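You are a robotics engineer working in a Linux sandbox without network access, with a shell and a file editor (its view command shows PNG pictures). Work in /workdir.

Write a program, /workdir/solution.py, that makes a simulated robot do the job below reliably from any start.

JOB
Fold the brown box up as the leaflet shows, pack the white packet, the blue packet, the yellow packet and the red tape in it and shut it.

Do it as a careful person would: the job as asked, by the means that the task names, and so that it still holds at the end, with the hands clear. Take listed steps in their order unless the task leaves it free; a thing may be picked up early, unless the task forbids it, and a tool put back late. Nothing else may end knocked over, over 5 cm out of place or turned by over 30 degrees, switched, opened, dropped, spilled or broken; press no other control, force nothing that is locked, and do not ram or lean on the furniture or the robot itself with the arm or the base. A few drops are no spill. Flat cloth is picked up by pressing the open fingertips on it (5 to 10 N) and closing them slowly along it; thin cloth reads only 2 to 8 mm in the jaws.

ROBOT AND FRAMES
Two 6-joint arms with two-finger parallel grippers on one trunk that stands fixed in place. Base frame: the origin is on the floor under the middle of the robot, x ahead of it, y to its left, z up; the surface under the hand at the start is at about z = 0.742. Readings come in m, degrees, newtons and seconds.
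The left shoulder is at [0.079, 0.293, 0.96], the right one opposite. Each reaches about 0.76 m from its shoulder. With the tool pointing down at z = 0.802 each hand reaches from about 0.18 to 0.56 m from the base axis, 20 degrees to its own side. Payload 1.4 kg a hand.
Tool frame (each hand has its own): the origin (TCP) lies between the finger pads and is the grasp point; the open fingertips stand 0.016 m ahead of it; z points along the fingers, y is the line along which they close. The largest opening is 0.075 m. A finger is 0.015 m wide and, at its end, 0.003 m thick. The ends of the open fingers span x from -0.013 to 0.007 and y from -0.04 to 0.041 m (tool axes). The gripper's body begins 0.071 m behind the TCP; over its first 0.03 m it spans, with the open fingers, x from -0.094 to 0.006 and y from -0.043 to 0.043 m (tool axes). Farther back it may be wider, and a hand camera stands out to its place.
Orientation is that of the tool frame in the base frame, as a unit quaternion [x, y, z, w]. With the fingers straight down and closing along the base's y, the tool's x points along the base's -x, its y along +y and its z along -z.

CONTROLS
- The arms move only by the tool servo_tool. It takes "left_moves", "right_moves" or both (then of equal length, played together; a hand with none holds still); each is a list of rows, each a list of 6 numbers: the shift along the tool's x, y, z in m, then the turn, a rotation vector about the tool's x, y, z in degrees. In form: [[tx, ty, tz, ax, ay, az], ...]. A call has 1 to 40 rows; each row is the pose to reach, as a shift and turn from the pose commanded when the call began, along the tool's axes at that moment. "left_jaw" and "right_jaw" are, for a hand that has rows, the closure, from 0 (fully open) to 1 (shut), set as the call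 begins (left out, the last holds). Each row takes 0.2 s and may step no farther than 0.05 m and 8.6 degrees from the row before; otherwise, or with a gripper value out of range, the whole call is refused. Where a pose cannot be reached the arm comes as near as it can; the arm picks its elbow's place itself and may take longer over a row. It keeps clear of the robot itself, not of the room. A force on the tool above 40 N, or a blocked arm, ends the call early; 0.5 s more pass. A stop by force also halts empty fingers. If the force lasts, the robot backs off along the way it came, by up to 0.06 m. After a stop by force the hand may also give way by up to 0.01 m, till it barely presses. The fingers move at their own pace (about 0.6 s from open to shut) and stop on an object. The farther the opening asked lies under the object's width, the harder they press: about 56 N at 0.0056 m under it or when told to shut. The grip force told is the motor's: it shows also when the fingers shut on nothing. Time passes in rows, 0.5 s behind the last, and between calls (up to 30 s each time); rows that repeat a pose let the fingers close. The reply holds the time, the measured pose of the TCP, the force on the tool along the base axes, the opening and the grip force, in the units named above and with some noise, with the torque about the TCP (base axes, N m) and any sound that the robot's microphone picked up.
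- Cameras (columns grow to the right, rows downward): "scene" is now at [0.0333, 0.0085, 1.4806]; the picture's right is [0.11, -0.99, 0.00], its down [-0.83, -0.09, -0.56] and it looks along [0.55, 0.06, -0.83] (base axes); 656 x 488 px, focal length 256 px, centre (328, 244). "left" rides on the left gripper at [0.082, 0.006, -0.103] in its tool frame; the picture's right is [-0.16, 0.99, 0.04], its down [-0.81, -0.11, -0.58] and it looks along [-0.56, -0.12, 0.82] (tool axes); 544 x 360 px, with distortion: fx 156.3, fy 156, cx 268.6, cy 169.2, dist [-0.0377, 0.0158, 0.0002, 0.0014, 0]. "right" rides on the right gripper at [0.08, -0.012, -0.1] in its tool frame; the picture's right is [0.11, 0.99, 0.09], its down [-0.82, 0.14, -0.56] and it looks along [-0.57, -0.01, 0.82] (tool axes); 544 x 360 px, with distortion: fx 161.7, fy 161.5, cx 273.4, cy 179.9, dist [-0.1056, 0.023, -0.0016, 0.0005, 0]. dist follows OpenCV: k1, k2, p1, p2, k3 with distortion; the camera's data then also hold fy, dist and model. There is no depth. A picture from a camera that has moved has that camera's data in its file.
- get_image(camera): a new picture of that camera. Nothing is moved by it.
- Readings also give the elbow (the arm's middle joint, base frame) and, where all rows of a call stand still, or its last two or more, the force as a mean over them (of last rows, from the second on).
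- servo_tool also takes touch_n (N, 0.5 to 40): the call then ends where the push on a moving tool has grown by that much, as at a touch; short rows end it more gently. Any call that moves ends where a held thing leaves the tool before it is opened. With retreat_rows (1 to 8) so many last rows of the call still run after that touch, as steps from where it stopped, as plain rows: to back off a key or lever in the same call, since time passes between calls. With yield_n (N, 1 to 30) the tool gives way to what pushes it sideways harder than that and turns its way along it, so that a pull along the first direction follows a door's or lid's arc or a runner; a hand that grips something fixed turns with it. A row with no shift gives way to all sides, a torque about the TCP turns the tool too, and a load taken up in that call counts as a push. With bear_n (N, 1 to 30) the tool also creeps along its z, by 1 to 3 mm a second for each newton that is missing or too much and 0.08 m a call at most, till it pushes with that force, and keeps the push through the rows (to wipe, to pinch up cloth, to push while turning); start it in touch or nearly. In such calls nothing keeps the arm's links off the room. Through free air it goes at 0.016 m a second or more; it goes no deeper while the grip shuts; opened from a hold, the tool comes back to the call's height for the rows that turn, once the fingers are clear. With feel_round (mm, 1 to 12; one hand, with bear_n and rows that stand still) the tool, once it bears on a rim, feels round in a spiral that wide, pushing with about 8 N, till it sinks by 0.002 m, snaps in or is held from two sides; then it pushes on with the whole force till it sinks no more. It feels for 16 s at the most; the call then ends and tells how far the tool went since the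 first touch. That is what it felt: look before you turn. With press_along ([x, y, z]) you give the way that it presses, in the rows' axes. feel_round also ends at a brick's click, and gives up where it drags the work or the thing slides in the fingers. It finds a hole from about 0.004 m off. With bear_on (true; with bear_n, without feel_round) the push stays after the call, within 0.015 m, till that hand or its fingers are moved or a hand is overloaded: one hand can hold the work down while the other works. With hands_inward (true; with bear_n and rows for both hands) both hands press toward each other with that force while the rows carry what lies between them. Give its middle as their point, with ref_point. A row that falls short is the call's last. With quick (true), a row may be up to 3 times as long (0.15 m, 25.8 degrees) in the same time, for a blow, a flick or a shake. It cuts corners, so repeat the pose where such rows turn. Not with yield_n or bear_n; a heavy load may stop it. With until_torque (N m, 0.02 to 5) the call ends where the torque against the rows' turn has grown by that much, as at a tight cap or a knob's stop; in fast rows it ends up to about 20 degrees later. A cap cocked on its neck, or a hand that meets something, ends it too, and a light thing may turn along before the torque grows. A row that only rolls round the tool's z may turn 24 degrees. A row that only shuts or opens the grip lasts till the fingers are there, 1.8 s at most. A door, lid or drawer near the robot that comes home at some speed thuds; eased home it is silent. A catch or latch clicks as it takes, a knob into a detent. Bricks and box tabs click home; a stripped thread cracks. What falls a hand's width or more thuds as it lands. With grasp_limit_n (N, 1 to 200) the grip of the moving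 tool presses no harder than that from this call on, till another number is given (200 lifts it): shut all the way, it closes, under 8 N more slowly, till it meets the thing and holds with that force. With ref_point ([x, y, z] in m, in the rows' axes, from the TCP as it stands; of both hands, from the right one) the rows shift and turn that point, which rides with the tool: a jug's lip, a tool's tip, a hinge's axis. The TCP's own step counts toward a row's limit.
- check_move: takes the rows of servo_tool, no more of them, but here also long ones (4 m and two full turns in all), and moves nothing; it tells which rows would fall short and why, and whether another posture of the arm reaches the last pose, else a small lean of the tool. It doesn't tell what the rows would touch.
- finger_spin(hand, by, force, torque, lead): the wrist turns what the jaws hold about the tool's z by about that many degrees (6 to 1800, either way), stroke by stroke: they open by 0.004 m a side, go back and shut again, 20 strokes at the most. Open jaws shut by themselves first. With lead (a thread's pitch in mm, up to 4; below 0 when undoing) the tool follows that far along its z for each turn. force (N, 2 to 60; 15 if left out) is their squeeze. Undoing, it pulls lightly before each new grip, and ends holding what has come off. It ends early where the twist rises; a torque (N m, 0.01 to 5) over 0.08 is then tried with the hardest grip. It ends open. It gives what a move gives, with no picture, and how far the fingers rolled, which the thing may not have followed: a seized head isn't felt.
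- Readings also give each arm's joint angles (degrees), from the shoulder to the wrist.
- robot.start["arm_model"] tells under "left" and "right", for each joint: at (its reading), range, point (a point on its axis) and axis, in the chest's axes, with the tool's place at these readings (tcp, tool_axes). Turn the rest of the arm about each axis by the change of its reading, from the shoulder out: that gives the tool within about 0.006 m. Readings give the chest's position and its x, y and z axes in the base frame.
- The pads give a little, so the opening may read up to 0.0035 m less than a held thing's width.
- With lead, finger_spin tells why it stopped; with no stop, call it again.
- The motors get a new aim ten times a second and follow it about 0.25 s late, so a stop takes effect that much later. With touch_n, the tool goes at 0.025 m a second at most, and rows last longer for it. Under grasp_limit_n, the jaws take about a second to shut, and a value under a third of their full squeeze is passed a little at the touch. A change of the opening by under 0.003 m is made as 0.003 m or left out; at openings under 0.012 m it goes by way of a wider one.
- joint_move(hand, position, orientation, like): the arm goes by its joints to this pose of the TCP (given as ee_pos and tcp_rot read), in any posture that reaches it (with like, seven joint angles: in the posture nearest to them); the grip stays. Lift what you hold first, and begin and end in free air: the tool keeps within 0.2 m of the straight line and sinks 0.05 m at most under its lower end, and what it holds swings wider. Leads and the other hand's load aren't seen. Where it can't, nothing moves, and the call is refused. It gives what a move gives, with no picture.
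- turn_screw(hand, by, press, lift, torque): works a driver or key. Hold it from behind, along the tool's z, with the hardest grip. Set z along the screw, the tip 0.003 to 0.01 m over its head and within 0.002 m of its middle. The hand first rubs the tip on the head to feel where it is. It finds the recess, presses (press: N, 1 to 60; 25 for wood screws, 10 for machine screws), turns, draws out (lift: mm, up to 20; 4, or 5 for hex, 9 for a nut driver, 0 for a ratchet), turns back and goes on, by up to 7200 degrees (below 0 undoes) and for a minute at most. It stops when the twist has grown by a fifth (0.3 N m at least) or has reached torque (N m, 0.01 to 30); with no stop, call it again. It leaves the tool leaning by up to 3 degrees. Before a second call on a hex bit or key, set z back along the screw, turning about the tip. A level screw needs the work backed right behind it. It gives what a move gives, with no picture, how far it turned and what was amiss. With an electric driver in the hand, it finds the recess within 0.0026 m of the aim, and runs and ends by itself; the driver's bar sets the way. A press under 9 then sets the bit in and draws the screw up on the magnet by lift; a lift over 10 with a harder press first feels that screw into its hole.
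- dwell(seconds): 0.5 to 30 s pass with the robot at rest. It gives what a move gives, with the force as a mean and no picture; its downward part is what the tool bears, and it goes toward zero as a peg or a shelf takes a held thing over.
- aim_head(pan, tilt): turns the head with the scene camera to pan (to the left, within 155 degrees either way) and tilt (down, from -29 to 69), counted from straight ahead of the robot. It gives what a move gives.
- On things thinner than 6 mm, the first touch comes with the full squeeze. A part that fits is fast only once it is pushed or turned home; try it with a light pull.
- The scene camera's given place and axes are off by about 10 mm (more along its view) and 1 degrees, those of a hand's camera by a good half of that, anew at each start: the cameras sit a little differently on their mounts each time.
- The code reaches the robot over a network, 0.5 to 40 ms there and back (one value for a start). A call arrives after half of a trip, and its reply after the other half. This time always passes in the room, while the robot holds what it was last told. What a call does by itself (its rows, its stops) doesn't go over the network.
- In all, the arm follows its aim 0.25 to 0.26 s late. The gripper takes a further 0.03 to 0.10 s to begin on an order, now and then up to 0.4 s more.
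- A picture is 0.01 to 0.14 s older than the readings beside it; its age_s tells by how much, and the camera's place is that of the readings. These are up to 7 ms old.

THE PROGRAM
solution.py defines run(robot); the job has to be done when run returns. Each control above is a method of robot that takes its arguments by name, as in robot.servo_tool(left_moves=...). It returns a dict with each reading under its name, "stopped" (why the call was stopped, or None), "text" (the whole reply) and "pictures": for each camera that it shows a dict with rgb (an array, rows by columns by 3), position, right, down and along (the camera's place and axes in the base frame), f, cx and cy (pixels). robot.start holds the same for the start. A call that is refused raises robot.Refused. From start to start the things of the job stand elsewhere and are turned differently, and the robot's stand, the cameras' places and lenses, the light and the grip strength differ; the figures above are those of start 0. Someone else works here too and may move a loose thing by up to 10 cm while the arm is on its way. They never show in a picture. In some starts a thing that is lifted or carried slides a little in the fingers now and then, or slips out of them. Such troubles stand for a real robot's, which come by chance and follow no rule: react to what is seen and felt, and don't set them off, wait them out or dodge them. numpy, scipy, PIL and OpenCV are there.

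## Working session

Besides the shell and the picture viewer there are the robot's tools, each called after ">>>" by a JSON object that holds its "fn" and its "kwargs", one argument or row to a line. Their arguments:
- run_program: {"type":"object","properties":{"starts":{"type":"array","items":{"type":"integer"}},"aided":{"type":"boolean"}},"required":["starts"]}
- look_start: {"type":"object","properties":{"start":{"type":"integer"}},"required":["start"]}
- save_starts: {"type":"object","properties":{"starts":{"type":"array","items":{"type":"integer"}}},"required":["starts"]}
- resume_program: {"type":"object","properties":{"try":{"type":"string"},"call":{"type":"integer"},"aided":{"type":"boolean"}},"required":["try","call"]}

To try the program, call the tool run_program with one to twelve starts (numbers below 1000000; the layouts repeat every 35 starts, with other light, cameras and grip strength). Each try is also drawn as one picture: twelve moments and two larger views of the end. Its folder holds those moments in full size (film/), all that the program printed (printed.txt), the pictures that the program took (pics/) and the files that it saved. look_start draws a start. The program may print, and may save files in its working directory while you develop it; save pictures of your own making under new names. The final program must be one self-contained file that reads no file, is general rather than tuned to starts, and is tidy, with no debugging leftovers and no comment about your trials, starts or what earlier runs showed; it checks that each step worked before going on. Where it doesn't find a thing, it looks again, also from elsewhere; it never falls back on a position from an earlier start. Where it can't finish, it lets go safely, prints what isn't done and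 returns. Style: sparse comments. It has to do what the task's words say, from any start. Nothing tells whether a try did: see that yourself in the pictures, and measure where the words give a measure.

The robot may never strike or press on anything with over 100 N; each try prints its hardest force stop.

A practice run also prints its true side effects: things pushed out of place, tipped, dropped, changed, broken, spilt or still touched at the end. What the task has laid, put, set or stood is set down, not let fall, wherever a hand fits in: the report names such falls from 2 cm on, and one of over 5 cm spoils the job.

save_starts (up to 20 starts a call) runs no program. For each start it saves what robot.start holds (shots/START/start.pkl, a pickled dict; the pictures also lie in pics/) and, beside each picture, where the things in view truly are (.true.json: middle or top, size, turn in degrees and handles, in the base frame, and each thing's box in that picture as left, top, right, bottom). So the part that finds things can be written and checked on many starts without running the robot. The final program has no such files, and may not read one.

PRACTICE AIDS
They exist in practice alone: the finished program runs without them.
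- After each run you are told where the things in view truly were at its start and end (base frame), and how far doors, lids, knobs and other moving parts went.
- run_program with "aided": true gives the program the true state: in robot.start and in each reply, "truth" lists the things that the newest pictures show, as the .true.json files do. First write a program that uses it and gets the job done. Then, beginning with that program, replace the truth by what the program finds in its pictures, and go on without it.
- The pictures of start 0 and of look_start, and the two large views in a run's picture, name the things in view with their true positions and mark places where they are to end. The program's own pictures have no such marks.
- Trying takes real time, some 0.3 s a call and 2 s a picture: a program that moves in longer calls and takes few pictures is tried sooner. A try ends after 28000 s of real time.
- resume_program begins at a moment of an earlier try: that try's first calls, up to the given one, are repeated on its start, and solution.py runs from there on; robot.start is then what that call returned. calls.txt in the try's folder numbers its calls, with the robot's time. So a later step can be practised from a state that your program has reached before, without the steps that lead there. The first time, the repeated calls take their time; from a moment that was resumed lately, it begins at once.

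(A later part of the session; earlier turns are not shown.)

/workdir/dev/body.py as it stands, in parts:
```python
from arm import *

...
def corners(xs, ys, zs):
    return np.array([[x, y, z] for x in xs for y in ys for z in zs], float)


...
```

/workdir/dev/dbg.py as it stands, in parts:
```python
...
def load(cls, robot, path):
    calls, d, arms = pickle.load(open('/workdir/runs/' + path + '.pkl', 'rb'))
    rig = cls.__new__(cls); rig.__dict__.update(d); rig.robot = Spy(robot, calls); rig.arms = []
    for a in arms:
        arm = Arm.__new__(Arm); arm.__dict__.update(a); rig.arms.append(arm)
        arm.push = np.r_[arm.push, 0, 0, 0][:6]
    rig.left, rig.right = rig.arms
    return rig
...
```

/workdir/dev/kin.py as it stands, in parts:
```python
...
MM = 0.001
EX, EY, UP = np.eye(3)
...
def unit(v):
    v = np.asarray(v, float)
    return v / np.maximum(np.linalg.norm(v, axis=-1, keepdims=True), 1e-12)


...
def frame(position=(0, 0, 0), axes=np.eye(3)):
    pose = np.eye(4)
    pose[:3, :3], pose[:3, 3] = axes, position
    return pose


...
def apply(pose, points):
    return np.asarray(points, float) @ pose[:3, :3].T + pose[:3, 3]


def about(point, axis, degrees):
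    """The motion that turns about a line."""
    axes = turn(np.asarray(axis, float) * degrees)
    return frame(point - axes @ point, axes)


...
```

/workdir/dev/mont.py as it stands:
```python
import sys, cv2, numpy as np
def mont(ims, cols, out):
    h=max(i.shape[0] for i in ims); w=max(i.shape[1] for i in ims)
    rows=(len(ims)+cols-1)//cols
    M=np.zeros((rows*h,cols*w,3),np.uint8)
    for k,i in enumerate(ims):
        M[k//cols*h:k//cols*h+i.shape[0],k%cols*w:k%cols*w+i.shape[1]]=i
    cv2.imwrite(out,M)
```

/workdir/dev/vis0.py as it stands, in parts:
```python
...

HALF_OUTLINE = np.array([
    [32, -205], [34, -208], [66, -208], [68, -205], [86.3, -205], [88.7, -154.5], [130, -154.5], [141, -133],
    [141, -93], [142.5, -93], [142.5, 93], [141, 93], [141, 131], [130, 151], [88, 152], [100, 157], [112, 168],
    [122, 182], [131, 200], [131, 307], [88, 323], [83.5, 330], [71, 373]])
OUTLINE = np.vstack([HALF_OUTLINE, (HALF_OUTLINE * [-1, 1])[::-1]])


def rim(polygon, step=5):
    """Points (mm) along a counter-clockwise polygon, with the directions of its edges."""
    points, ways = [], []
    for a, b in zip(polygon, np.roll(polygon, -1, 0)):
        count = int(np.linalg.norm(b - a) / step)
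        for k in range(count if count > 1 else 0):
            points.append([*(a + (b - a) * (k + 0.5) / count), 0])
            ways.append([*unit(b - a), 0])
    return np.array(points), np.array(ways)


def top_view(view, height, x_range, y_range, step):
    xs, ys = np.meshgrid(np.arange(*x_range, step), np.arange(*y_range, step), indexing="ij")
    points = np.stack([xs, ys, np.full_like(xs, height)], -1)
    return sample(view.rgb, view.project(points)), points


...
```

```bash
cd /workdir; tail -60 runs/025_start21/solution.py; echo ------; cat dev/x2.py; cat dev/show.py; cat runs/025_start21/log.txt | cut -c1-200 | head -80; ls runs
```

```text
        pickle.dump(self.track, open('track.pkl', 'wb'))
        if STRICT and 'out of reach' in reply['text']: raise SystemExit
    def state(self):
        out = []
        for t in self.truth or []:
            if t['name'] == 'brown box': out.insert(0, "box%.0f,%.0f,%.0f/%.0f/%.0f"%(*np.array(t['centre'])*1000,t['yaw'],t['tilt']))
            elif t['name'][10:] in SHORT and 'now' in t: out.append(f"{SHORT[t['name'][10:]]}={t['now']:.0f}")
        return ' '.join(out[:1] + sorted(o for o in out[1:]))
def save(rig, name):
    robot, rig.robot = rig.robot, None
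    pickle.dump((robot.calls, {k: v for k, v in rig.__dict__.items() if k not in ('arms', 'left', 'right')}, [a.__dict__ for a in rig.arms]), open(name + '.pkl', 'wb'))
    rig.robot = robot
    log('== saved', name, 'at call', robot.calls, robot.state())
def load(cls, robot, path):
    calls, d, arms = pickle.load(open('/workdir/runs/' + path + '.pkl', 'rb'))
    rig = cls.__new__(cls); rig.__dict__.update(d); rig.robot = Spy(robot, calls); rig.arms = []
    for a in arms:
        arm = Arm.__new__(Arm); arm.__dict__.update(a); rig.arms.append(arm)
        arm.push = np.r_[arm.push, 0, 0, 0][:6]
    rig.left, rig.right = rig.arms
    return rig
LAST=set()
def tell(rig, what, *arms):
    global LAST
    B = invert(rig.box); f=lambda v:','.join(f'{x:.0f}' for x in v); g=lambda v:','.join(f'{x:.1f}' for x in v)
    now=[w for w in rig.robot.state().replace('=-0','=0').split()]
    new=[w for w in now if w not in LAST and not (w.endswith('=0') and not any(l.startswith(w[:-1]) for l in LAST))]
    LAST={l for l in LAST if '=' in l and not any(l.split('=')[0]==w.split('=')[0] for w in now)}|set(now)
    log(f'{rig.robot.calls} {what}:', *[f"{a.name[0]} {g(apply(B, a.pose[:3,3])*1000)} e{f(B[:3,:3]@(a.pose-a.goal)[:3,3]*1000)} F{f(B[:3,:3]@a.force)}"+(f" o{a.opening*1000:.1f}" if a.opening>.0005 else '') for a in arms], '|', *new)

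def cheat(rig):
    t=[t for t in rig.robot.truth if t['name']=='brown box'][0]
    rig.box=frame(np.array([*t['centre'][:2],0])+[.0006,-.0031,rig.box[2,3]],turn(UP*(t['yaw']+.2)))


def run(robot):
    rig = load(Rig, robot, '018_start21/survey')
    L,R=rig.arms
    for out,h,cam,length,grip,N,M,step in ((EY,[-45,330,0.],EX,43,12,26,.1,8),)*3:
        ax=np.cross(out,UP); cheat(rig)
        def P(d,z,tilt,jaw,N=0,M=0):
            T=turn(ax*tilt); n=T@out
            p=rig.at(h+out*d+UP*z+n*jaw*500,-T@UP,cam)
            return p,np.r_[-N*UP,np.cross(rig.way(-n*(jaw/2+.002)),-N*UP)+rig.way(ax*M)]
        def say(w,r):
            B=invert(rig.box)@R.pose
            f=apply(B,[[0,R.opening/2,0],[0,-R.opening/2,0]])*1000-h
            tell(rig,w+f" {np.c_[f@out,f[:,2]].ravel()} r{rig.way(ax)@turn_vector(R.pose[:3,:3]@R.goal[:3,:3].T):.1f} g{r['right_grip_force']}",R)
        d=-2; j=(length+9)*MM; t0=-np.degrees(2.6*MM/j)
        rig.swing({R:P(d,35,t0,j)[0]},{R:j}); rig.move({R:P(d,6,t0,j)}); rig.settle(R,P(d,6,t0,j)[0])
        say('down',rig.move({R:P(d,1.5,t0,j,3)},speed=.03,wait=1))
        say('press',rig.move({R:P(d,1.5,t0,j,N)},speed=.03,wait=1))
        say('pinch',rig.move({R:P(d,1.5,t0,j-.007,N)},jaws={R:0},grasp_limit_n=grip,wait=1))
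        rig.look(R); j=R.opening
        for t in np.arange(3,60,6):
            say(f'tilt{t}',rig.move({R:P(d,1.5,t,j,N,M)})); rig.look(R)
            if R.opening<j-.005: break
        rig.move({R:P(d,3,t,j)}); say('open',rig.move({R:P(d,8,t,.075)},jaws={R:.075}))
        say('off',rig.move({R:P(d-20,50,t,.075)}))
    rig.robot.dwell(seconds=20); tell(rig,'later',R); save(rig,'ear')
------
from dbg import *
def run(robot):
    rig = load(Rig, robot, '025_start21/ear')
    L,R=rig.arms
    out,h,cam=EY,np.array([-45,330,0.]),EX
    ax=np.cross(out,UP)
    def P(d,a,M=0):
        n=turn(ax*a)@out
        return rig.at(h+n*d,-n,cam),np.r_[-UP*min(2,M*20),rig.way(ax*M)]
    def say(w,r):
        tell(rig,w+f" r{rig.way(ax)@turn_vector(R.pose[:3,:3]@R.goal[:3,:3].T):.1f} g{r['right_grip_force']} t{rig.way(ax)@r['right_ft_torque']:.2f}",R)
    now=lambda:[t['now'] for t in rig.robot.truth if t['name']=='brown box lid flap'][0]
    rig.move({R:P(65,100)}); rig.move({R:P(60,55)},jaws={R:.03},grasp_limit_n=200)
    for top,dw in ((120,0),(120,0),(120,3),(120,6),(120,15),(120,30),(120,120)):
        cheat(rig); a=now()
        rig.move({R:P(12,a)},wait=1); say('pinch',rig.move({R:P(12,a)},jaws={R:0},wait=1))
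        say(f'to{top}',rig.move({R:[P(12,t,.2) for t in np.linspace(a,top,int((top-a)/6)+2)[1:]]}))
        for k in range((dw+29)//30): say('dwell',rig.robot.dwell(seconds=min(30,dw)))
        say('back',rig.move({R:[P(12,t,.05) for t in np.linspace(top,top-30,6)[1:]]}))
        say('open',rig.move({R:P(14,top-30)},jaws={R:.06},wait=2))
        say('open',rig.move({R:P(14,now())},wait=2))
    save(rig,'ear')
import sys,glob,cv2
sys.path.insert(0,'/workdir/dev')
from mont import mont
run=sorted(glob.glob(f'/workdir/runs/{sys.argv[1]}*'))[-1]; F=sorted(glob.glob(run+'/my/*.png'))
if len(sys.argv)>2:
    if ':' in sys.argv[2]: a,b=map(int,sys.argv[2].split(':')); F=[f for f in F if a<=int(f.split('/')[-1][:3])<=b]
    else: F=[f for f in F if int(f.split('/')[-1][:3]) in map(int,sys.argv[2].split(','))]
if len(sys.argv)>3: F=[f for f in F if sys.argv[3] in f]
ims=[]
for f in F:
    im=cv2.imread(f)
    if 'scene' in f and im.shape[0]==488: im=cv2.resize(im[140:340,170:442],None,fx=2,fy=2,interpolation=cv2.INTER_CUBIC)
    elif im.shape[0]==360: im=im[:280].copy()
    cv2.putText(im,f.split('/')[-1][:-4],(2,14),0,.5,(0,255,255),1); ims.append(im)
mont(ims,min(3,len(ims)),'/workdir/view/a.png')
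38 down [-1.6  2.3 50.3 -0.2] r0.0 g0.1: r -46.6,354.3,1.1 e-2,0,1 F-1,1,7 o52.0 | box386,-63,750/173/0
39 press [-0.4 -2.1 51.5 -4.2] r0.5 g0.3: r -46.1,355.6,-3.2 e-1,2,-3 F0,0,27 o52.0 |
40 pinch [-0.7 -1.8 42.6 -3.7] r0.3 g15.0: r -46.1,350.9,-2.7 e-1,0,-3 F-1,2,26 o43.4 |
42 tilt3 [-1.1 -1.2 41.8  1. ] r-0.0 g13.7: r -45.9,350.4,-0.1 e-1,1,-3 F-1,1,23 o42.9 | flap=6
44 tilt9 [-0.5 -1.3 42.   5.2] r-0.4 g12.0: r -45.3,350.7,2.0 e-0,1,-3 F0,1,24 o42.9 | flap=12
46 tilt15 [-3.  -1.1 38.3  9.3] r-0.8 g11.0: r -45.7,347.7,4.1 e-1,-1,-3 F-2,1,24 o42.6 | flap=18
48 tilt21 [-3.1 -1.9 36.7 12.6] r-1.0 g9.1: r -45.3,346.8,5.3 e-0,-1,-4 F1,1,26 o42.4 | flap=25
50 tilt27 [-3.6 -1.8 34.4 16.3] r-1.6 g8.3: r -45.2,345.4,7.2 e-0,-2,-4 F0,2,26 o42.1 | flap=30
52 tilt33 [-2.4 -2.4 31.8 19. ] r-0.9 g7.5: r -45.3,344.7,8.3 e-0,-1,-5 F2,1,24 o40.3 | flap=36
54 tilt39 [-2.4 -2.  28.9 22.2] r-1.2 g12.2: r -45.4,343.3,10.1 e-0,-2,-5 F1,2,25 o39.5 | flap=42
56 tilt45 [-2.9 -2.5 25.7 24.7] r-1.4 g12.2: r -45.6,341.4,11.1 e-1,-2,-6 F3,3,27 o39.5 | flap=47
58 tilt51 [-2.9 -3.  22.7 26.8] r-1.7 g11.5: r -45.5,339.9,11.9 e-1,-2,-6 F2,1,27 o39.3 | flap=53
60 tilt57 [-3.5 -3.2 19.  28.9] r-2.1 g11.5: r -45.8,337.8,12.9 e-1,-2,-7 F1,3,27 o39.3 | flap=59
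  # 62 servo_tool stopped in row 7 (right hand): the held thing left the tool; the commanded pose is now the measured one ['stopped in row 7 (right hand): the held thing left the tool; the commanded p
63 open [ 1.1 10.5 40.9 73.9] r0.9 g0.0: r -45.1,351.0,42.2 e-0,3,3 F-0,-2,-1 o74.9 | box386,-62,750/174/0 flap=28
64 off [-21.1  49.1  19.3 112.2] r0.4 g0.2: r -44.3,329.1,80.6 e1,1,-1 F-1,-1,-1 o74.9 |
70 down [ 0.5  2.2 51.4 -0.4] r-0.1 g0.1: r -46.1,355.9,0.9 e-1,2,1 F-2,0,7 o51.0 |
71 press [ 0.9 -2.1 52.  -4.3] r0.4 g1.1: r -45.7,356.5,-3.2 e-1,2,-3 F-0,-1,26 o51.2 |
72 pinch [ 1.3 -2.  40.8 -4. ] r-0.1 g0.7: r -45.5,351.0,-3.0 e-0,1,-3 F-1,-1,25 o39.5 |
74 tilt3 [-0.3 -1.3 36.1  0.7] r0.1 g10.2: r -45.8,347.9,-0.3 e-1,0,-3 F-1,1,24 o36.4 | flap=36
76 tilt9 [-1.  -1.2 34.5  4.2] r-0.4 g6.9: r -45.6,346.8,1.5 e-1,-1,-3 F1,1,26 o35.9 | flap=42
78 tilt15 [-1.5 -1.5 32.5  7.1] r-0.8 g11.5: r -45.1,345.5,2.8 e-0,-2,-4 F0,0,25 o35.1 | flap=48
80 tilt21 [-1.9 -1.9 30.6 10. ] r-0.9 g10.0: r -45.2,344.3,4.0 e-0,-2,-5 F2,0,27 o34.6 | flap=55
82 tilt27 [-2.1 -2.2 28.7 12.7] r-1.2 g8.4: r -45.2,343.3,5.3 e-0,-2,-5 F2,1,26 o34.3 | flap=61
85 open [-0.3  8.4 66.4 42.5] r0.1 g0.0: r -44.1,363.1,25.5 e1,2,0 F-1,-0,-1 o74.9 | box382,-57,750/175/0 flap=36
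86 off [-21.5  49.7  45.1  84. ] r0.2 g0.0: r -44.6,341.8,66.8 e0,0,-0 F1,1,-1 o74.9 |
92 down [-0.8  2.5 50.7 -0.2] r-0.1 g0.1: r -46.4,355.0,1.1 e-1,1,1 F-2,1,8 o51.5 |
93 press [ 0.4 -2.6 51.8 -4.8] r0.4 g1.5: r -46.2,356.1,-3.7 e-1,2,-4 F-0,0,27 o51.5 |
94 pinch [-0.5 -2.3 37.1 -4.3] r-0.2 g0.8: r -46.1,348.3,-3.3 e-1,-2,-4 F2,-0,26 o37.7 |
96 tilt3 [ 0.2 -1.6 29.1 -0.4] r-0.7 g4.8: r -45.7,344.6,-1.0 e-1,-2,-3 F2,-2,26 o28.9 | flap=53
99 open [-3.1  9.  71.5 12.7] r-0.2 g0.1: r -45.6,364.2,10.8 e-1,-1,1 F1,-1,-1 o74.6 | box377,-59,750/175/0 flap=44
100 off [-21.7  49.3  52.8  53.3] r0.0 g0.0: r -45.3,345.6,51.3 e-0,0,-1 F-1,0,-1 o74.6 |
101 later: r -45.3,345.6,51.3 e-0,0,-1 F-1,0,-1 o74.6 |
== saved ear at call 101 box377,-59,750/175/0 LBe=0 Lw=0 RBe=0 Rw=0 bw=0 flap=44 lid=-0
004_start0
005_start0
005_start23
005_start4
006_start21
007_start21
008_start21
009_start21
010_start21
011_start21
012_start21
013_start21
014_start21
015_start21
016_start21
017_start21
018_start21
019_start21
020_start21
021_start21
022_start21
023_start21
024_start21
025_start21
026_start21
027_start21
```

View /workdir/shots/21/pics/000_scene.png

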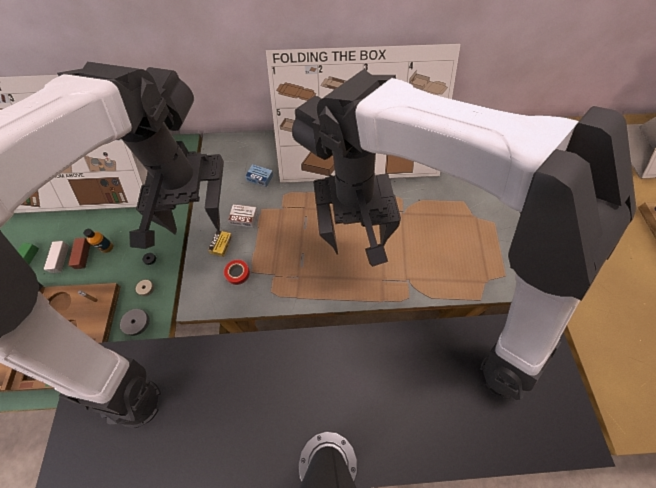

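```bash
cd /workdir; python3 - <<'E'
import json
t=json.load(open('shots/21/pics/000_scene.true.json'))
for x in t['things']: print({k:v for k,v in x.items() if k not in ('box',)})
E
ls runs/025_start21 runs/025_start21/my | head -50
```

```text
{'name': 'brown box', 'centre': [0.386, -0.063, 0.75], 'size': [0.183, 0.193, 0.003], 'yaw': 173.0, 'tilt': 0, 'foot_top_z': [0.748, 0.751]}
{'name': 'white packet', 'centre': [0.472, 0.172, 0.759], 'size': [0.058, 0.046, 0.022], 'yaw': 78.0, 'tilt': 0, 'foot_top_z': [0.748, 0.77]}
{'name': 'brown box inside', 'top': [0.386, -0.065, 0.751], 'size': [0.156, 0.156], 'yaw': 173.0}
{'name': 'blue packet', 'centre': [0.594, 0.135, 0.759], 'size': [0.058, 0.042, 0.021], 'yaw': 65.0, 'tilt': 0, 'foot_top_z': [0.748, 0.769]}
{'name': 'yellow packet', 'centre': [0.4, 0.222, 0.758], 'size': [0.055, 0.036, 0.02], 'yaw': -19.0, 'tilt': 0, 'foot_top_z': [0.748, 0.768]}
{'name': 'red tape', 'centre': [0.324, 0.18, 0.758], 'size': [0.054, 0.054, 0.019], 'yaw': 21.0, 'tilt': 0, 'foot_top_z': [0.748, 0.767]}
{'name': 'brown box right side', 'centre': [0.27, -0.05, 0.75], 'moves': 'turns', 'axis': [0.11, 0.99, 0.0], 'pivot': [0.296, -0.053, 0.75], 'now': 0.0, 'shut_open': [90.0, 0.0]}
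{'name': 'brown box right back ear', 'centre': [0.256, -0.171, 0.75], 'handles': [[0.258, -0.193, 0.75]], 'moves': 'turns', 'axis': [-0.99, 0.11, 0.0], 'pivot': [0.259, -0.142, 0.75], 'now': 0.0, 'shut_open': [90.0, 0.0]}
{'name': 'brown box inner wall', 'centre': [0.407, 0.115, 0.75], 'handles': [[0.409, 0.132, 0.75]], 'moves': 'turns', 'axis': [0.99, -0.11, 0.0], 'pivot': [0.404, 0.09, 0.75], 'now': 0.0, 'shut_open': [90.0, 0.0]}
{'name': 'brown box wall top', 'centre': [0.404, 0.087, 0.75], 'moves': 'turns', 'axis': [0.99, -0.11, 0.0], 'pivot': [0.403, 0.083, 0.75], 'now': -0.0, 'shut_open': [90.0, 0.0]}
{'name': 'brown box right front ear', 'centre': [0.284, 0.072, 0.75], 'handles': [[0.291, 0.094, 0.75]], 'moves': 'turns', 'axis': [0.99, -0.11, 0.0], 'pivot': [0.28, 0.043, 0.75], 'now': -0.0, 'shut_open': [90.0, 0.0]}
{'name': 'brown box back wall', 'centre': [0.373, -0.185, 0.75], 'moves': 'turns', 'axis': [-0.99, 0.11, 0.0], 'pivot': [0.375, -0.159, 0.75], 'now': -0.0, 'shut_open': [90.0, 0.0]}
{'name': 'brown box front wall', 'centre': [0.4, 0.058, 0.75], 'moves': 'turns', 'axis': [0.99, -0.11, 0.0], 'pivot': [0.397, 0.033, 0.75], 'now': -0.0, 'shut_open': [90.0, 0.0]}
{'name': 'small buffing wheel', 'centre': [0.301, 0.381, 0.755], 'size': [0.034, 0.034, 0.014], 'yaw': -74.0, 'tilt': 0, 'foot_top_z': [0.748, 0.762]}
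{'name': 'knurled nut', 'centre': [0.372, 0.382, 0.756], 'size': [0.027, 0.027, 0.015], 'yaw': 108.0, 'tilt': 0, 'foot_top_z': [0.748, 0.763]}
{'name': 'large buffing wheel', 'centre': [0.226, 0.389, 0.755], 'size': [0.054, 0.054, 0.014], 'yaw': -97.0, 'tilt': 0, 'foot_top_z': [0.748, 0.762]}
runs/025_start21:
calls.txt
ear.pkl
film
film.png
log.txt
my
pics
printed.txt
solution.py
track.pkl

runs/025_start21/my:
041_right.png
043_right.png
045_right.png
047_right.png
049_right.png
051_right.png
053_right.png
055_right.png
057_right.png
059_right.png
061_right.png
073_right.png
075_right.png
077_right.png
079_right.png
081_right.png
083_right.png
095_right.png
097_right.png
```

```bash
cd /workdir; python3 dev/show.py 025 41,51,59,83; python3 - <<'E'
import cv2
im=cv2.imread('/workdir/view/a.png'); print(im.shape)
E
```

```text
(560, 1632, 3)
```

View /workdir/view/a.png

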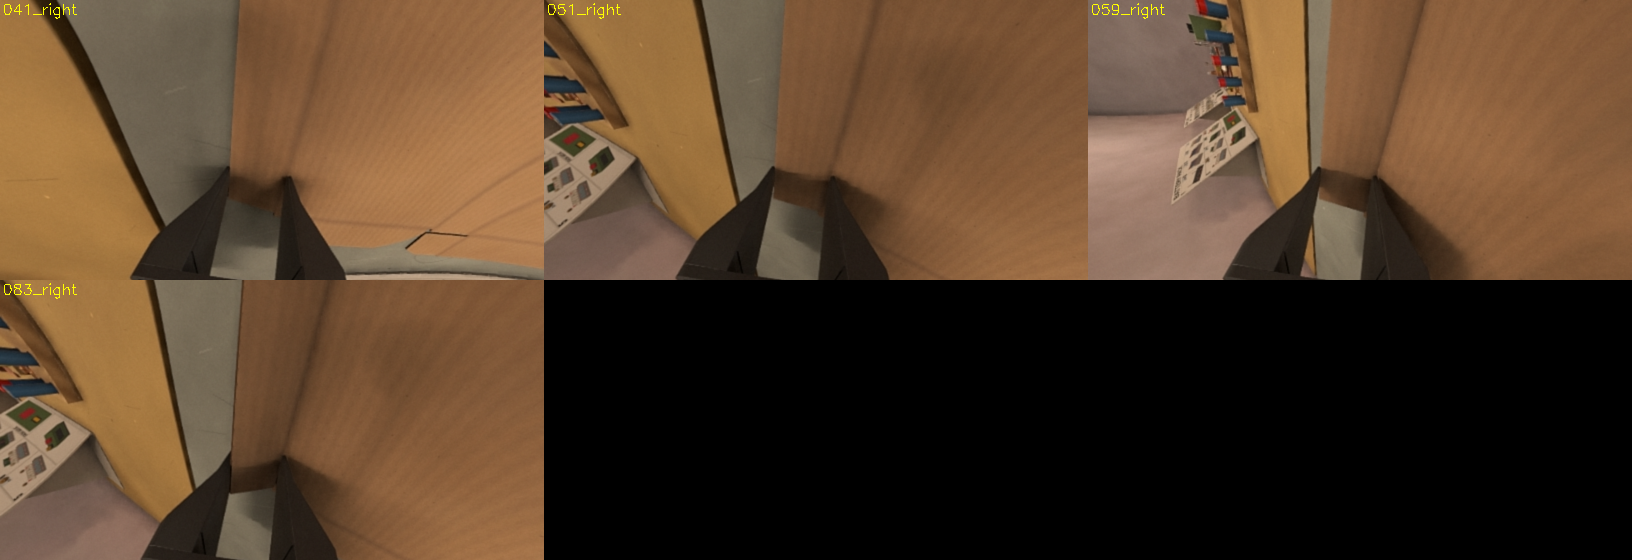

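```bash
cd /workdir/dev; cat > carton.py <<'E'
from body import *

# ---------------------------------------------------------------- the box

CARD = 3.0


def mirrored(half):
    return np.vstack([half, (np.array(half) * [-1, 1])[::-1]])


def rim(polygon, step=5):
    """Points (mm) along a counter-clockwise polygon, with the directions of its edges."""
    points, ways = [], []
    for a, b in zip(polygon, np.roll(polygon, -1, 0)):
        count = int(np.linalg.norm(b - a) / step)
        for k in range(count if count > 1 else 0):
            points.append([*(a + (b - a) * (k + 0.5) / count), 0])
            ways.append([*unit(b - a), 0])
    return np.array(points), np.array(ways)


class Panel:
    """A part of the blank, in mm as it lies flat. Its hinge's frame has x along the crease and y out into the panel."""

    def __init__(self, parent, crease, out, outline):
        self.parent, self.outline = parent, np.array(outline, float)
        self.hinge = frame(np.r_[crease, 0] * MM, np.stack([np.cross(out, UP), out, UP], 1))
        self.length = np.max((self.outline - crease) @ out[:2])
        edges = np.roll(self.outline, -1, 0) - self.outline
        normals = unit(edges[:, ::-1] * [1, -1])
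        self.lines = np.c_[normals, -(normals * self.outline).sum(1)]
        grid = corners(*(np.arange(a, b, 12) for a, b in zip(self.outline.min(0), self.outline.max(0))), [0])
        self.points = np.vstack([rim(self.outline, 8)[0], np.c_[self.outline, 0 * edges[:, 0]],
                                 grid[self.outside(grid) < -5]]) * MM

    def outside(self, points):
        return (points[..., :2] @ self.lines[:, :2].T + self.lines[:, 2]).max(-1)


def cut_blank():
    panels = {
        "floor": Panel(None, (0, 0), EY, mirrored([[91.5, -96.6], [91.5, 96.6]])),
        "front wall": Panel("floor", (0, -96.6), -EY, mirrored([[93, -147.7], [93, -96.6]])),
        "wall top": Panel("front wall", (0, -147.7), -EY, mirrored([[88.7, -154.3], [88.7, -147.7]])),
        "inner wall": Panel("wall top", (0, -154.3), -EY, mirrored([[86.3, -205], [88.7, -154.3]])),
        "back wall": Panel("floor", (0, 96.6), EY, mirrored([[92, 96.6], [92, 147.6]])),
        "lid": Panel("back wall", (0, 147.6), EY, mirrored([[87.5, 147.6], [87.5, 330]])),
        "flap": Panel("lid", (0, 330), EY, mirrored([[83.5, 330], [71, 373]]))}
    for side, sign in (("right ", 1), ("left ", -1)):
        for name, parent, crease, out, outline in (
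                ("side", "floor", (91.5, 0), EX, [[91.5, -93], [142.5, -93], [142.5, 93], [91.5, 93]]),
                ("front ear", side + "side", (118, -93), -EY, [[94.5, -154.5], [130, -154.5], [141, -133], [141, -93], [94.5, -93]]),
                ("back ear", side + "side", (118, 93), EY, [[94.5, 93], [141, 93], [141, 131], [130, 151], [94.5, 151]]),
                ("wing", "lid", (87.5, 253), EX, [[87.5, 152], [100, 157], [112, 168], [122, 182], [131, 200], [131, 307], [87.5, 323]])):
            flip = np.array([sign, 1])
            panels[side + name] = Panel(parent, crease * flip, out * [sign, 1, 1], (outline * flip)[::sign])
    return panels


PANELS = cut_blank()


class Carton:
    """The box: the pose of its floor and the angles of its creases."""

    def __init__(self, pose, angles=None):
        self.pose, self.angles, self.frames = pose, {**dict.fromkeys(PANELS, 0.0), **(angles or {})}, {None: pose}
        for name, panel in PANELS.items():
            self.frames[name] = self.frames[panel.parent] @ about(panel.hinge[:3, 3], panel.hinge[:3, 0], self.angles[name])

    def bent(self, angles):
        return Carton(self.pose, {**self.angles, **angles})

    def moved(self, motion):
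        return Carton(motion @ self.pose, self.angles)

    def hinge(self, name):
        return self.frames[PANELS[name].parent] @ PANELS[name].hinge

    def cloud(self, names=PANELS):
        return np.vstack([np.zeros((0, 3))] + [apply(self.frames[name], PANELS[name].points) for name in names])
E
python3 - <<'E'
import re
s=open('/workdir/dev/vis0.py').read()
a=s.index('def rim('); b=s.index('def top_view')
s=s[:a]+s[b:]
s=s.replace('from arm import *','from carton import *')
s=s.replace('''HALF_OUTLINE = np.array([''','''OUTLINE = mirrored([''').replace('OUTLINE = np.vstack([HALF_OUTLINE, (HALF_OUTLINE * [-1, 1])[::-1]])\n','')
open('/workdir/dev/vis0.py','w').write(s)
s=open('/workdir/dev/rig0.py').read()
s=s.replace('FINGER','SEEN_FINGER').replace('PALM','SEEN_PALM')
open('/workdir/dev/rig0.py','w').write(s)
E
cat t9.py; OMP_NUM_THREADS=1 python3 -c "
from dbg import *
import time
c=Carton(np.eye(4)); print(c.cloud().shape, {k:p.length for k,p in PANELS.items()})
"
```

```text
from dbg import *
np.set_printoptions(precision=2)
D=pickle.load(open('cal4.pkl','rb'))
def fit(arms,box,traced,b0,rot,play=PLAY):
    arm_spread = [1, 0.6, 0.6, 3, 2, 4, 3, 4, 9, 0.4, 0.3, 0.3, 20, 20, 20, 0.5, 0.7, 0.05]
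    spread = np.array(2 * arm_spread + [40, 40, 15, 5])
    def camera(view, play=0):
        arm = view.arm
        f=min(1,(view.q[2]-13.8)/b0)
        p=arm.foot @ arm.forward(view.angles + arm.offsets + play)
        return frame(arm.shift*f)@p @ arm.bracket @ arm.mount
    weights = []
    for a in arms: a.shift=np.zeros(3)
    for view, (_, doubt) in traced:
        still = camera(view)
        moves = np.array([six(invert(camera(view, play)) @ still) for play in np.diag(play)])
        weights.append(np.linalg.cholesky(np.linalg.inv(doubt*.25 + moves.T @ moves)).T)
    def misses(x):
        x = x * spread
        for arm, part in zip(arms, (x[:18], x[18:36])):
            foot = frame(arm.points[0] - 0.03 * UP)
            arm.offsets, arm.mount = part[:6], nudge(part[6:12]); arm.shift=part[12:15]*MM
            arm.foot = foot @ nudge(np.r_[0,0,0,part[15:] + [ 0, -0.9, 0]]) @ invert(foot)
        place =box @ nudge([*x[36:39], 0, 0, x[39]])
        return place, np.array([weight @ six(invert(camera(view)) @ place @ invert(seen)) for weight, (view, (seen, _)) in zip(weights, traced)])
    r=least_squares(lambda x:np.r_[misses(x)[1].ravel(),x,(misses(x)[0][:3,3]-T)/.001] ,np.zeros(40))
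    place,m=misses(r.x)
    return [round((m[[v.arm is a for v,_ in traced]]**2).sum(),1) for a in arms], r.x*spread
for s,(arms,box,traced,t) in D.items():
    T=np.array(t['centre'])
    for b0 in (1,40,50,57,65,75):
        c,x=fit(arms,box,traced,b0,0); print(s,b0,c,end=' | ')
        if b0==57: keep=x
    print('\n',keep[:18],'\n',keep[18:36])
(1584, 3) {'floor': np.float64(96.6), 'front wall': np.float64(51.099999999999994), 'wall top': np.float64(6.600000000000023), 'inner wall': np.float64(50.69999999999999), 'back wall': np.float64(51.0), 'lid': np.float64(182.4), 'flap': np.float64(43.0), 'right side': np.float64(51.0), 'right front ear': np.float64(61.5), 'right back ear': np.float64(58.0), 'right wing': np.float64(43.5), 'left side': np.float64(51.0), 'left front ear': np.float64(61.5), 'left back ear': np.float64(58.0), 'left wing': np.float64(43.5)}
```

```bash
cd /workdir/dev; python3 - <<'E'
import pickle,json,glob
import numpy as np
s=pickle.load(open('/workdir/shots/21/start.pkl','rb'))
print(s['arm_model']['right']['range'])
for f in glob.glob('/workdir/shots/*/pics/*.true.json')+glob.glob('/workdir/runs/018*/pics/*.true.json'):
    for t in json.load(open(f))['things']:
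        if 'leaf' in t['name'] or 'card' in t['name']: print(f,t)
E
grep -n "leaflet" -r /workdir/runs/027_start21/*.txt | head -3; python3 - <<'E'
import pickle
d=pickle.load(open('/workdir/runs/010_start21/checks.pkl','rb')); print(type(d),len(d)); print(d[0])
E
```

```text
[[-148.0, 173.0], [-88.0, 118.0], [0.0, 0.0], [2.0, 175.0], [-88.0, 88.0], [2.0, 178.0], [-118.0, 118.0]]
<class 'list'> 80
([array([[-0.47040698,  0.78571926,  0.40169952,  0.59322698],
       [ 0.84678436,  0.53002138, -0.04509523, -0.19687643],
       [-0.24834153,  0.31893976, -0.91466054,  0.78285464],
       [ 0.        ,  0.        ,  0.        ,  1.        ]]), array([[-0.47040698,  0.78571926,  0.40169952,  0.58986379],
       [ 0.84678436,  0.53002138, -0.04509523, -0.19190763],
       [-0.24834153,  0.31893976, -0.91466054,  0.78285464],
       [ 0.        ,  0.        ,  0.        ,  1.        ]]), array([[-0.47040698,  0.78571926,  0.40169952,  0.5865006 ],
       [ 0.84678436,  0.53002138, -0.04509523, -0.18693883],
       [-0.24834153,  0.31893976, -0.91466054,  0.78285464],
       [ 0.        ,  0.        ,  0.        ,  1.        ]]), array([[-0.47040698,  0.78571926,  0.40169952,  0.58313742],
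       [ 0.84678436,  0.53002138, -0.04509523, -0.18197003],
       [-0.24834153,  0.31893976, -0.91466054,  0.78285464],
       [ 0.        ,  0.        ,  0.        ,  1.        ]]), array([[-0.47040698,  0.78571926,  0.40169952,  0.57977423],
       [ 0.84678436,  0.53002138, -0.04509523, -0.17700123],
       [-0.24834153,  0.31893976, -0.91466054,  0.78285464],
       [ 0.        ,  0.        ,  0.        ,  1.        ]]), array([[-0.47040698,  0.78571926,  0.40169952,  0.57641104],
       [ 0.84678436,  0.53002138, -0.04509523, -0.17203244],
       [-0.24834153,  0.31893976, -0.91466054,  0.78285464],
       [ 0.        ,  0.        ,  0.        ,  1.        ]]), array([[-0.47040698,  0.78571926,  0.40169952,  0.57304785],
       [ 0.84678436,  0.53002138, -0.04509523, -0.16706364],
       [-0.24834153,  0.31893976, -0.91466054,  0.78285464],
       [ 0.        ,  0.        ,  0.        ,  1.        ]]), array([[-0.47040698,  0.78571926,  0.40169952,  0.56968466],
       [ 0.84678436,  0.53002138, -0.04509523, -0.16209484],
       [-0.24834153,  0.31893976, -0.91466054,  0.78285464],
       [ 0.        ,  0.        ,  0.        ,  1.        ]]), array([[-0.47040698,  0.78571926,  0.40169952,  0.56632148],
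       [ 0.84678436,  0.53002138, -0.04509523, -0.15712604],
       [-0.24834153,  0.31893976, -0.91466054,  0.78285464],
       [ 0.        ,  0.        ,  0.        ,  1.        ]]), array([[-0.47040698,  0.78571926,  0.40169952,  0.56295829],
       [ 0.84678436,  0.53002138, -0.04509523, -0.15215724],
       [-0.24834153,  0.31893976, -0.91466054,  0.78285464],
       [ 0.        ,  0.        ,  0.        ,  1.        ]]), array([[-0.47040698,  0.78571926,  0.40169952,  0.5595951 ],
       [ 0.84678436,  0.53002138, -0.04509523, -0.14718844],
       [-0.24834153,  0.31893976, -0.91466054,  0.78285464],
       [ 0.        ,  0.        ,  0.        ,  1.        ]]), array([[-0.47040698,  0.78571926,  0.40169952,  0.55623191],
       [ 0.84678436,  0.53002138, -0.04509523, -0.14221964],
       [-0.24834153,  0.31893976, -0.91466054,  0.78285464],
       [ 0.        ,  0.        ,  0.        ,  1.        ]]), array([[-0.47040698,  0.78571926,  0.40169952,  0.55286872],
       [ 0.84678436,  0.53002138, -0.04509523, -0.13725084],
       [-0.24834153,  0.31893976, -0.91466054,  0.78285464],
       [ 0.        ,  0.        ,  0.        ,  1.        ]]), array([[-0.47040698,  0.78571926,  0.40169952,  0.54950554],
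       [ 0.84678436,  0.53002138, -0.04509523, -0.13228204],
       [-0.24834153,  0.31893976, -0.91466054,  0.78285464],
       [ 0.        ,  0.        ,  0.        ,  1.        ]]), array([[-0.47040698,  0.78571926,  0.40169952,  0.54614235],
       [ 0.84678436,  0.53002138, -0.04509523, -0.12731324],
       [-0.24834153,  0.31893976, -0.91466054,  0.78285464],
       [ 0.        ,  0.        ,  0.        ,  1.        ]]), array([[-0.47040698,  0.78571926,  0.40169952,  0.54277916],
       [ 0.84678436,  0.53002138, -0.04509523, -0.12234444],
       [-0.24834153,  0.31893976, -0.91466054,  0.78285464],
       [ 0.        ,  0.        ,  0.        ,  1.        ]]), array([[-0.47040698,  0.78571926,  0.40169952,  0.53941597],
       [ 0.84678436,  0.53002138, -0.04509523, -0.11737564],
       [-0.24834153,  0.31893976, -0.91466054,  0.78285464],
       [ 0.        ,  0.        ,  0.        ,  1.        ]]), array([[-0.47040698,  0.78571926,  0.40169952,  0.53605278],
       [ 0.84678436,  0.53002138, -0.04509523, -0.11240684],
       [-0.24834153,  0.31893976, -0.91466054,  0.78285464],
       [ 0.        ,  0.        ,  0.        ,  1.        ]]), array([[-0.47040698,  0.78571926,  0.40169952,  0.5326896 ],
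       [ 0.84678436,  0.53002138, -0.04509523, -0.10743804],
       [-0.24834153,  0.31893976, -0.91466054,  0.78285464],
       [ 0.        ,  0.        ,  0.        ,  1.        ]]), array([[-0.47040698,  0.78571926,  0.40169952,  0.52932641],
       [ 0.84678436,  0.53002138, -0.04509523, -0.10246925],
       [-0.24834153,  0.31893976, -0.91466054,  0.78285464],
       [ 0.        ,  0.        ,  0.        ,  1.        ]]), array([[-0.47040698,  0.78571926,  0.40169952,  0.52596322],
       [ 0.84678436,  0.53002138, -0.04509523, -0.09750045],
       [-0.24834153,  0.31893976, -0.91466054,  0.78285464],
       [ 0.        ,  0.        ,  0.        ,  1.        ]]), array([[-0.47040698,  0.78571926,  0.40169952,  0.52260003],
       [ 0.84678436,  0.53002138, -0.04509523, -0.09253165],
       [-0.24834153,  0.31893976, -0.91466054,  0.78285464],
       [ 0.        ,  0.        ,  0.        ,  1.        ]]), array([[-0.47040698,  0.78571926,  0.40169952,  0.51923684],
       [ 0.84678436,  0.53002138, -0.04509523, -0.08756285],
       [-0.24834153,  0.31893976, -0.91466054,  0.78285464],
       [ 0.        ,  0.        ,  0.        ,  1.        ]]), array([[-0.47040698,  0.78571926,  0.40169952,  0.51587365],
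       [ 0.84678436,  0.53002138, -0.04509523, -0.08259405],
       [-0.24834153,  0.31893976, -0.91466054,  0.78285464],
       [ 0.        ,  0.        ,  0.        ,  1.        ]]), array([[-0.47040698,  0.78571926,  0.40169952,  0.51251047],
       [ 0.84678436,  0.53002138, -0.04509523, -0.07762525],
       [-0.24834153,  0.31893976, -0.91466054,  0.78285464],
       [ 0.        ,  0.        ,  0.        ,  1.        ]]), array([[-0.47040698,  0.78571926,  0.40169952,  0.50914728],
       [ 0.84678436,  0.53002138, -0.04509523, -0.07265645],
       [-0.24834153,  0.31893976, -0.91466054,  0.78285464],
       [ 0.        ,  0.        ,  0.        ,  1.        ]]), array([[-0.47040698,  0.78571926,  0.40169952,  0.50578409],
       [ 0.84678436,  0.53002138, -0.04509523, -0.06768765],
       [-0.24834153,  0.31893976, -0.91466054,  0.78285464],
       [ 0.        ,  0.        ,  0.        ,  1.        ]]), array([[-0.47040698,  0.78571926,  0.40169952,  0.5024209 ],
       [ 0.84678436,  0.53002138, -0.04509523, -0.06271885],
       [-0.24834153,  0.31893976, -0.91466054,  0.78285464],
       [ 0.        ,  0.        ,  0.        ,  1.        ]]), array([[-0.47040698,  0.78571926,  0.40169952,  0.49905771],
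       [ 0.84678436,  0.53002138, -0.04509523, -0.05775005],
       [-0.24834153,  0.31893976, -0.91466054,  0.78285464],
       [ 0.        ,  0.        ,  0.        ,  1.        ]]), array([[-0.47040698,  0.78571926,  0.40169952,  0.49569453],
       [ 0.84678436,  0.53002138, -0.04509523, -0.05278125],
       [-0.24834153,  0.31893976, -0.91466054,  0.78285464],
       [ 0.        ,  0.        ,  0.        ,  1.        ]]), array([[-0.47040698,  0.78571926,  0.40169952,  0.49233134],
       [ 0.84678436,  0.53002138, -0.04509523, -0.04781245],
       [-0.24834153,  0.31893976, -0.91466054,  0.78285464],
       [ 0.        ,  0.        ,  0.        ,  1.        ]]), array([[-0.47040698,  0.78571926,  0.40169952,  0.48896815],
       [ 0.84678436,  0.53002138, -0.04509523, -0.04284365],
       [-0.24834153,  0.31893976, -0.91466054,  0.78285464],
       [ 0.        ,  0.        ,  0.        ,  1.        ]]), array([[-0.47040698,  0.78571926,  0.40169952,  0.48560496],
       [ 0.84678436,  0.53002138, -0.04509523, -0.03787485],
       [-0.24834153,  0.31893976, -0.91466054,  0.78285464],
       [ 0.        ,  0.        ,  0.        ,  1.        ]]), array([[-0.47040698,  0.78571926,  0.40169952,  0.48224177],
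       [ 0.84678436,  0.53002138, -0.04509523, -0.03290605],
       [-0.24834153,  0.31893976, -0.91466054,  0.78285464],
       [ 0.        ,  0.        ,  0.        ,  1.        ]]), array([[-0.47040698,  0.78571926,  0.40169952,  0.47887859],
       [ 0.84678436,  0.53002138, -0.04509523, -0.02793726],
       [-0.24834153,  0.31893976, -0.91466054,  0.78285464],
       [ 0.        ,  0.        ,  0.        ,  1.        ]]), array([[-0.47040698,  0.78571926,  0.40169952,  0.4755154 ],
       [ 0.84678436,  0.53002138, -0.04509523, -0.02296846],
       [-0.24834153,  0.31893976, -0.91466054,  0.78285464],
       [ 0.        ,  0.        ,  0.        ,  1.        ]]), array([[-0.47040698,  0.78571926,  0.40169952,  0.47215221],
       [ 0.84678436,  0.53002138, -0.04509523, -0.01799966],
       [-0.24834153,  0.31893976, -0.91466054,  0.78285464],
       [ 0.        ,  0.        ,  0.        ,  1.        ]]), array([[-0.47040698,  0.78571926,  0.40169952,  0.46878902],
       [ 0.84678436,  0.53002138, -0.04509523, -0.01303086],
       [-0.24834153,  0.31893976, -0.91466054,  0.78285464],
       [ 0.        ,  0.        ,  0.        ,  1.        ]]), array([[-0.47040698,  0.78571926,  0.40169952,  0.46542583],
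       [ 0.84678436,  0.53002138, -0.04509523, -0.00806206],
       [-0.24834153,  0.31893976, -0.91466054,  0.78285464],
       [ 0.        ,  0.        ,  0.        ,  1.        ]]), array([[-0.47040698,  0.78571926,  0.40169952,  0.46206265],
       [ 0.84678436,  0.53002138, -0.04509523, -0.00309326],
       [-0.24834153,  0.31893976, -0.91466054,  0.78285464],
       [ 0.        ,  0.        ,  0.        ,  1.        ]])], 'right hand would fall short: row 40 (row 40: the arm would meet the other arm; short by 0.005 m and 0.0 degrees; no clear posture reaches the last pose from here; it does with the tool turned by [12.0, 8.0, 5.0] degrees about the base axes)', array([[-0.99584229,  0.05520042,  0.07246406,  0.43455978],
       [ 0.01479834,  0.88295093, -0.46923199, -0.01799966],
       [-0.08988402, -0.46620872, -0.88009675,  0.7280893 ],
       [ 0.        ,  0.        ,  0.        ,  1.        ]]))
```

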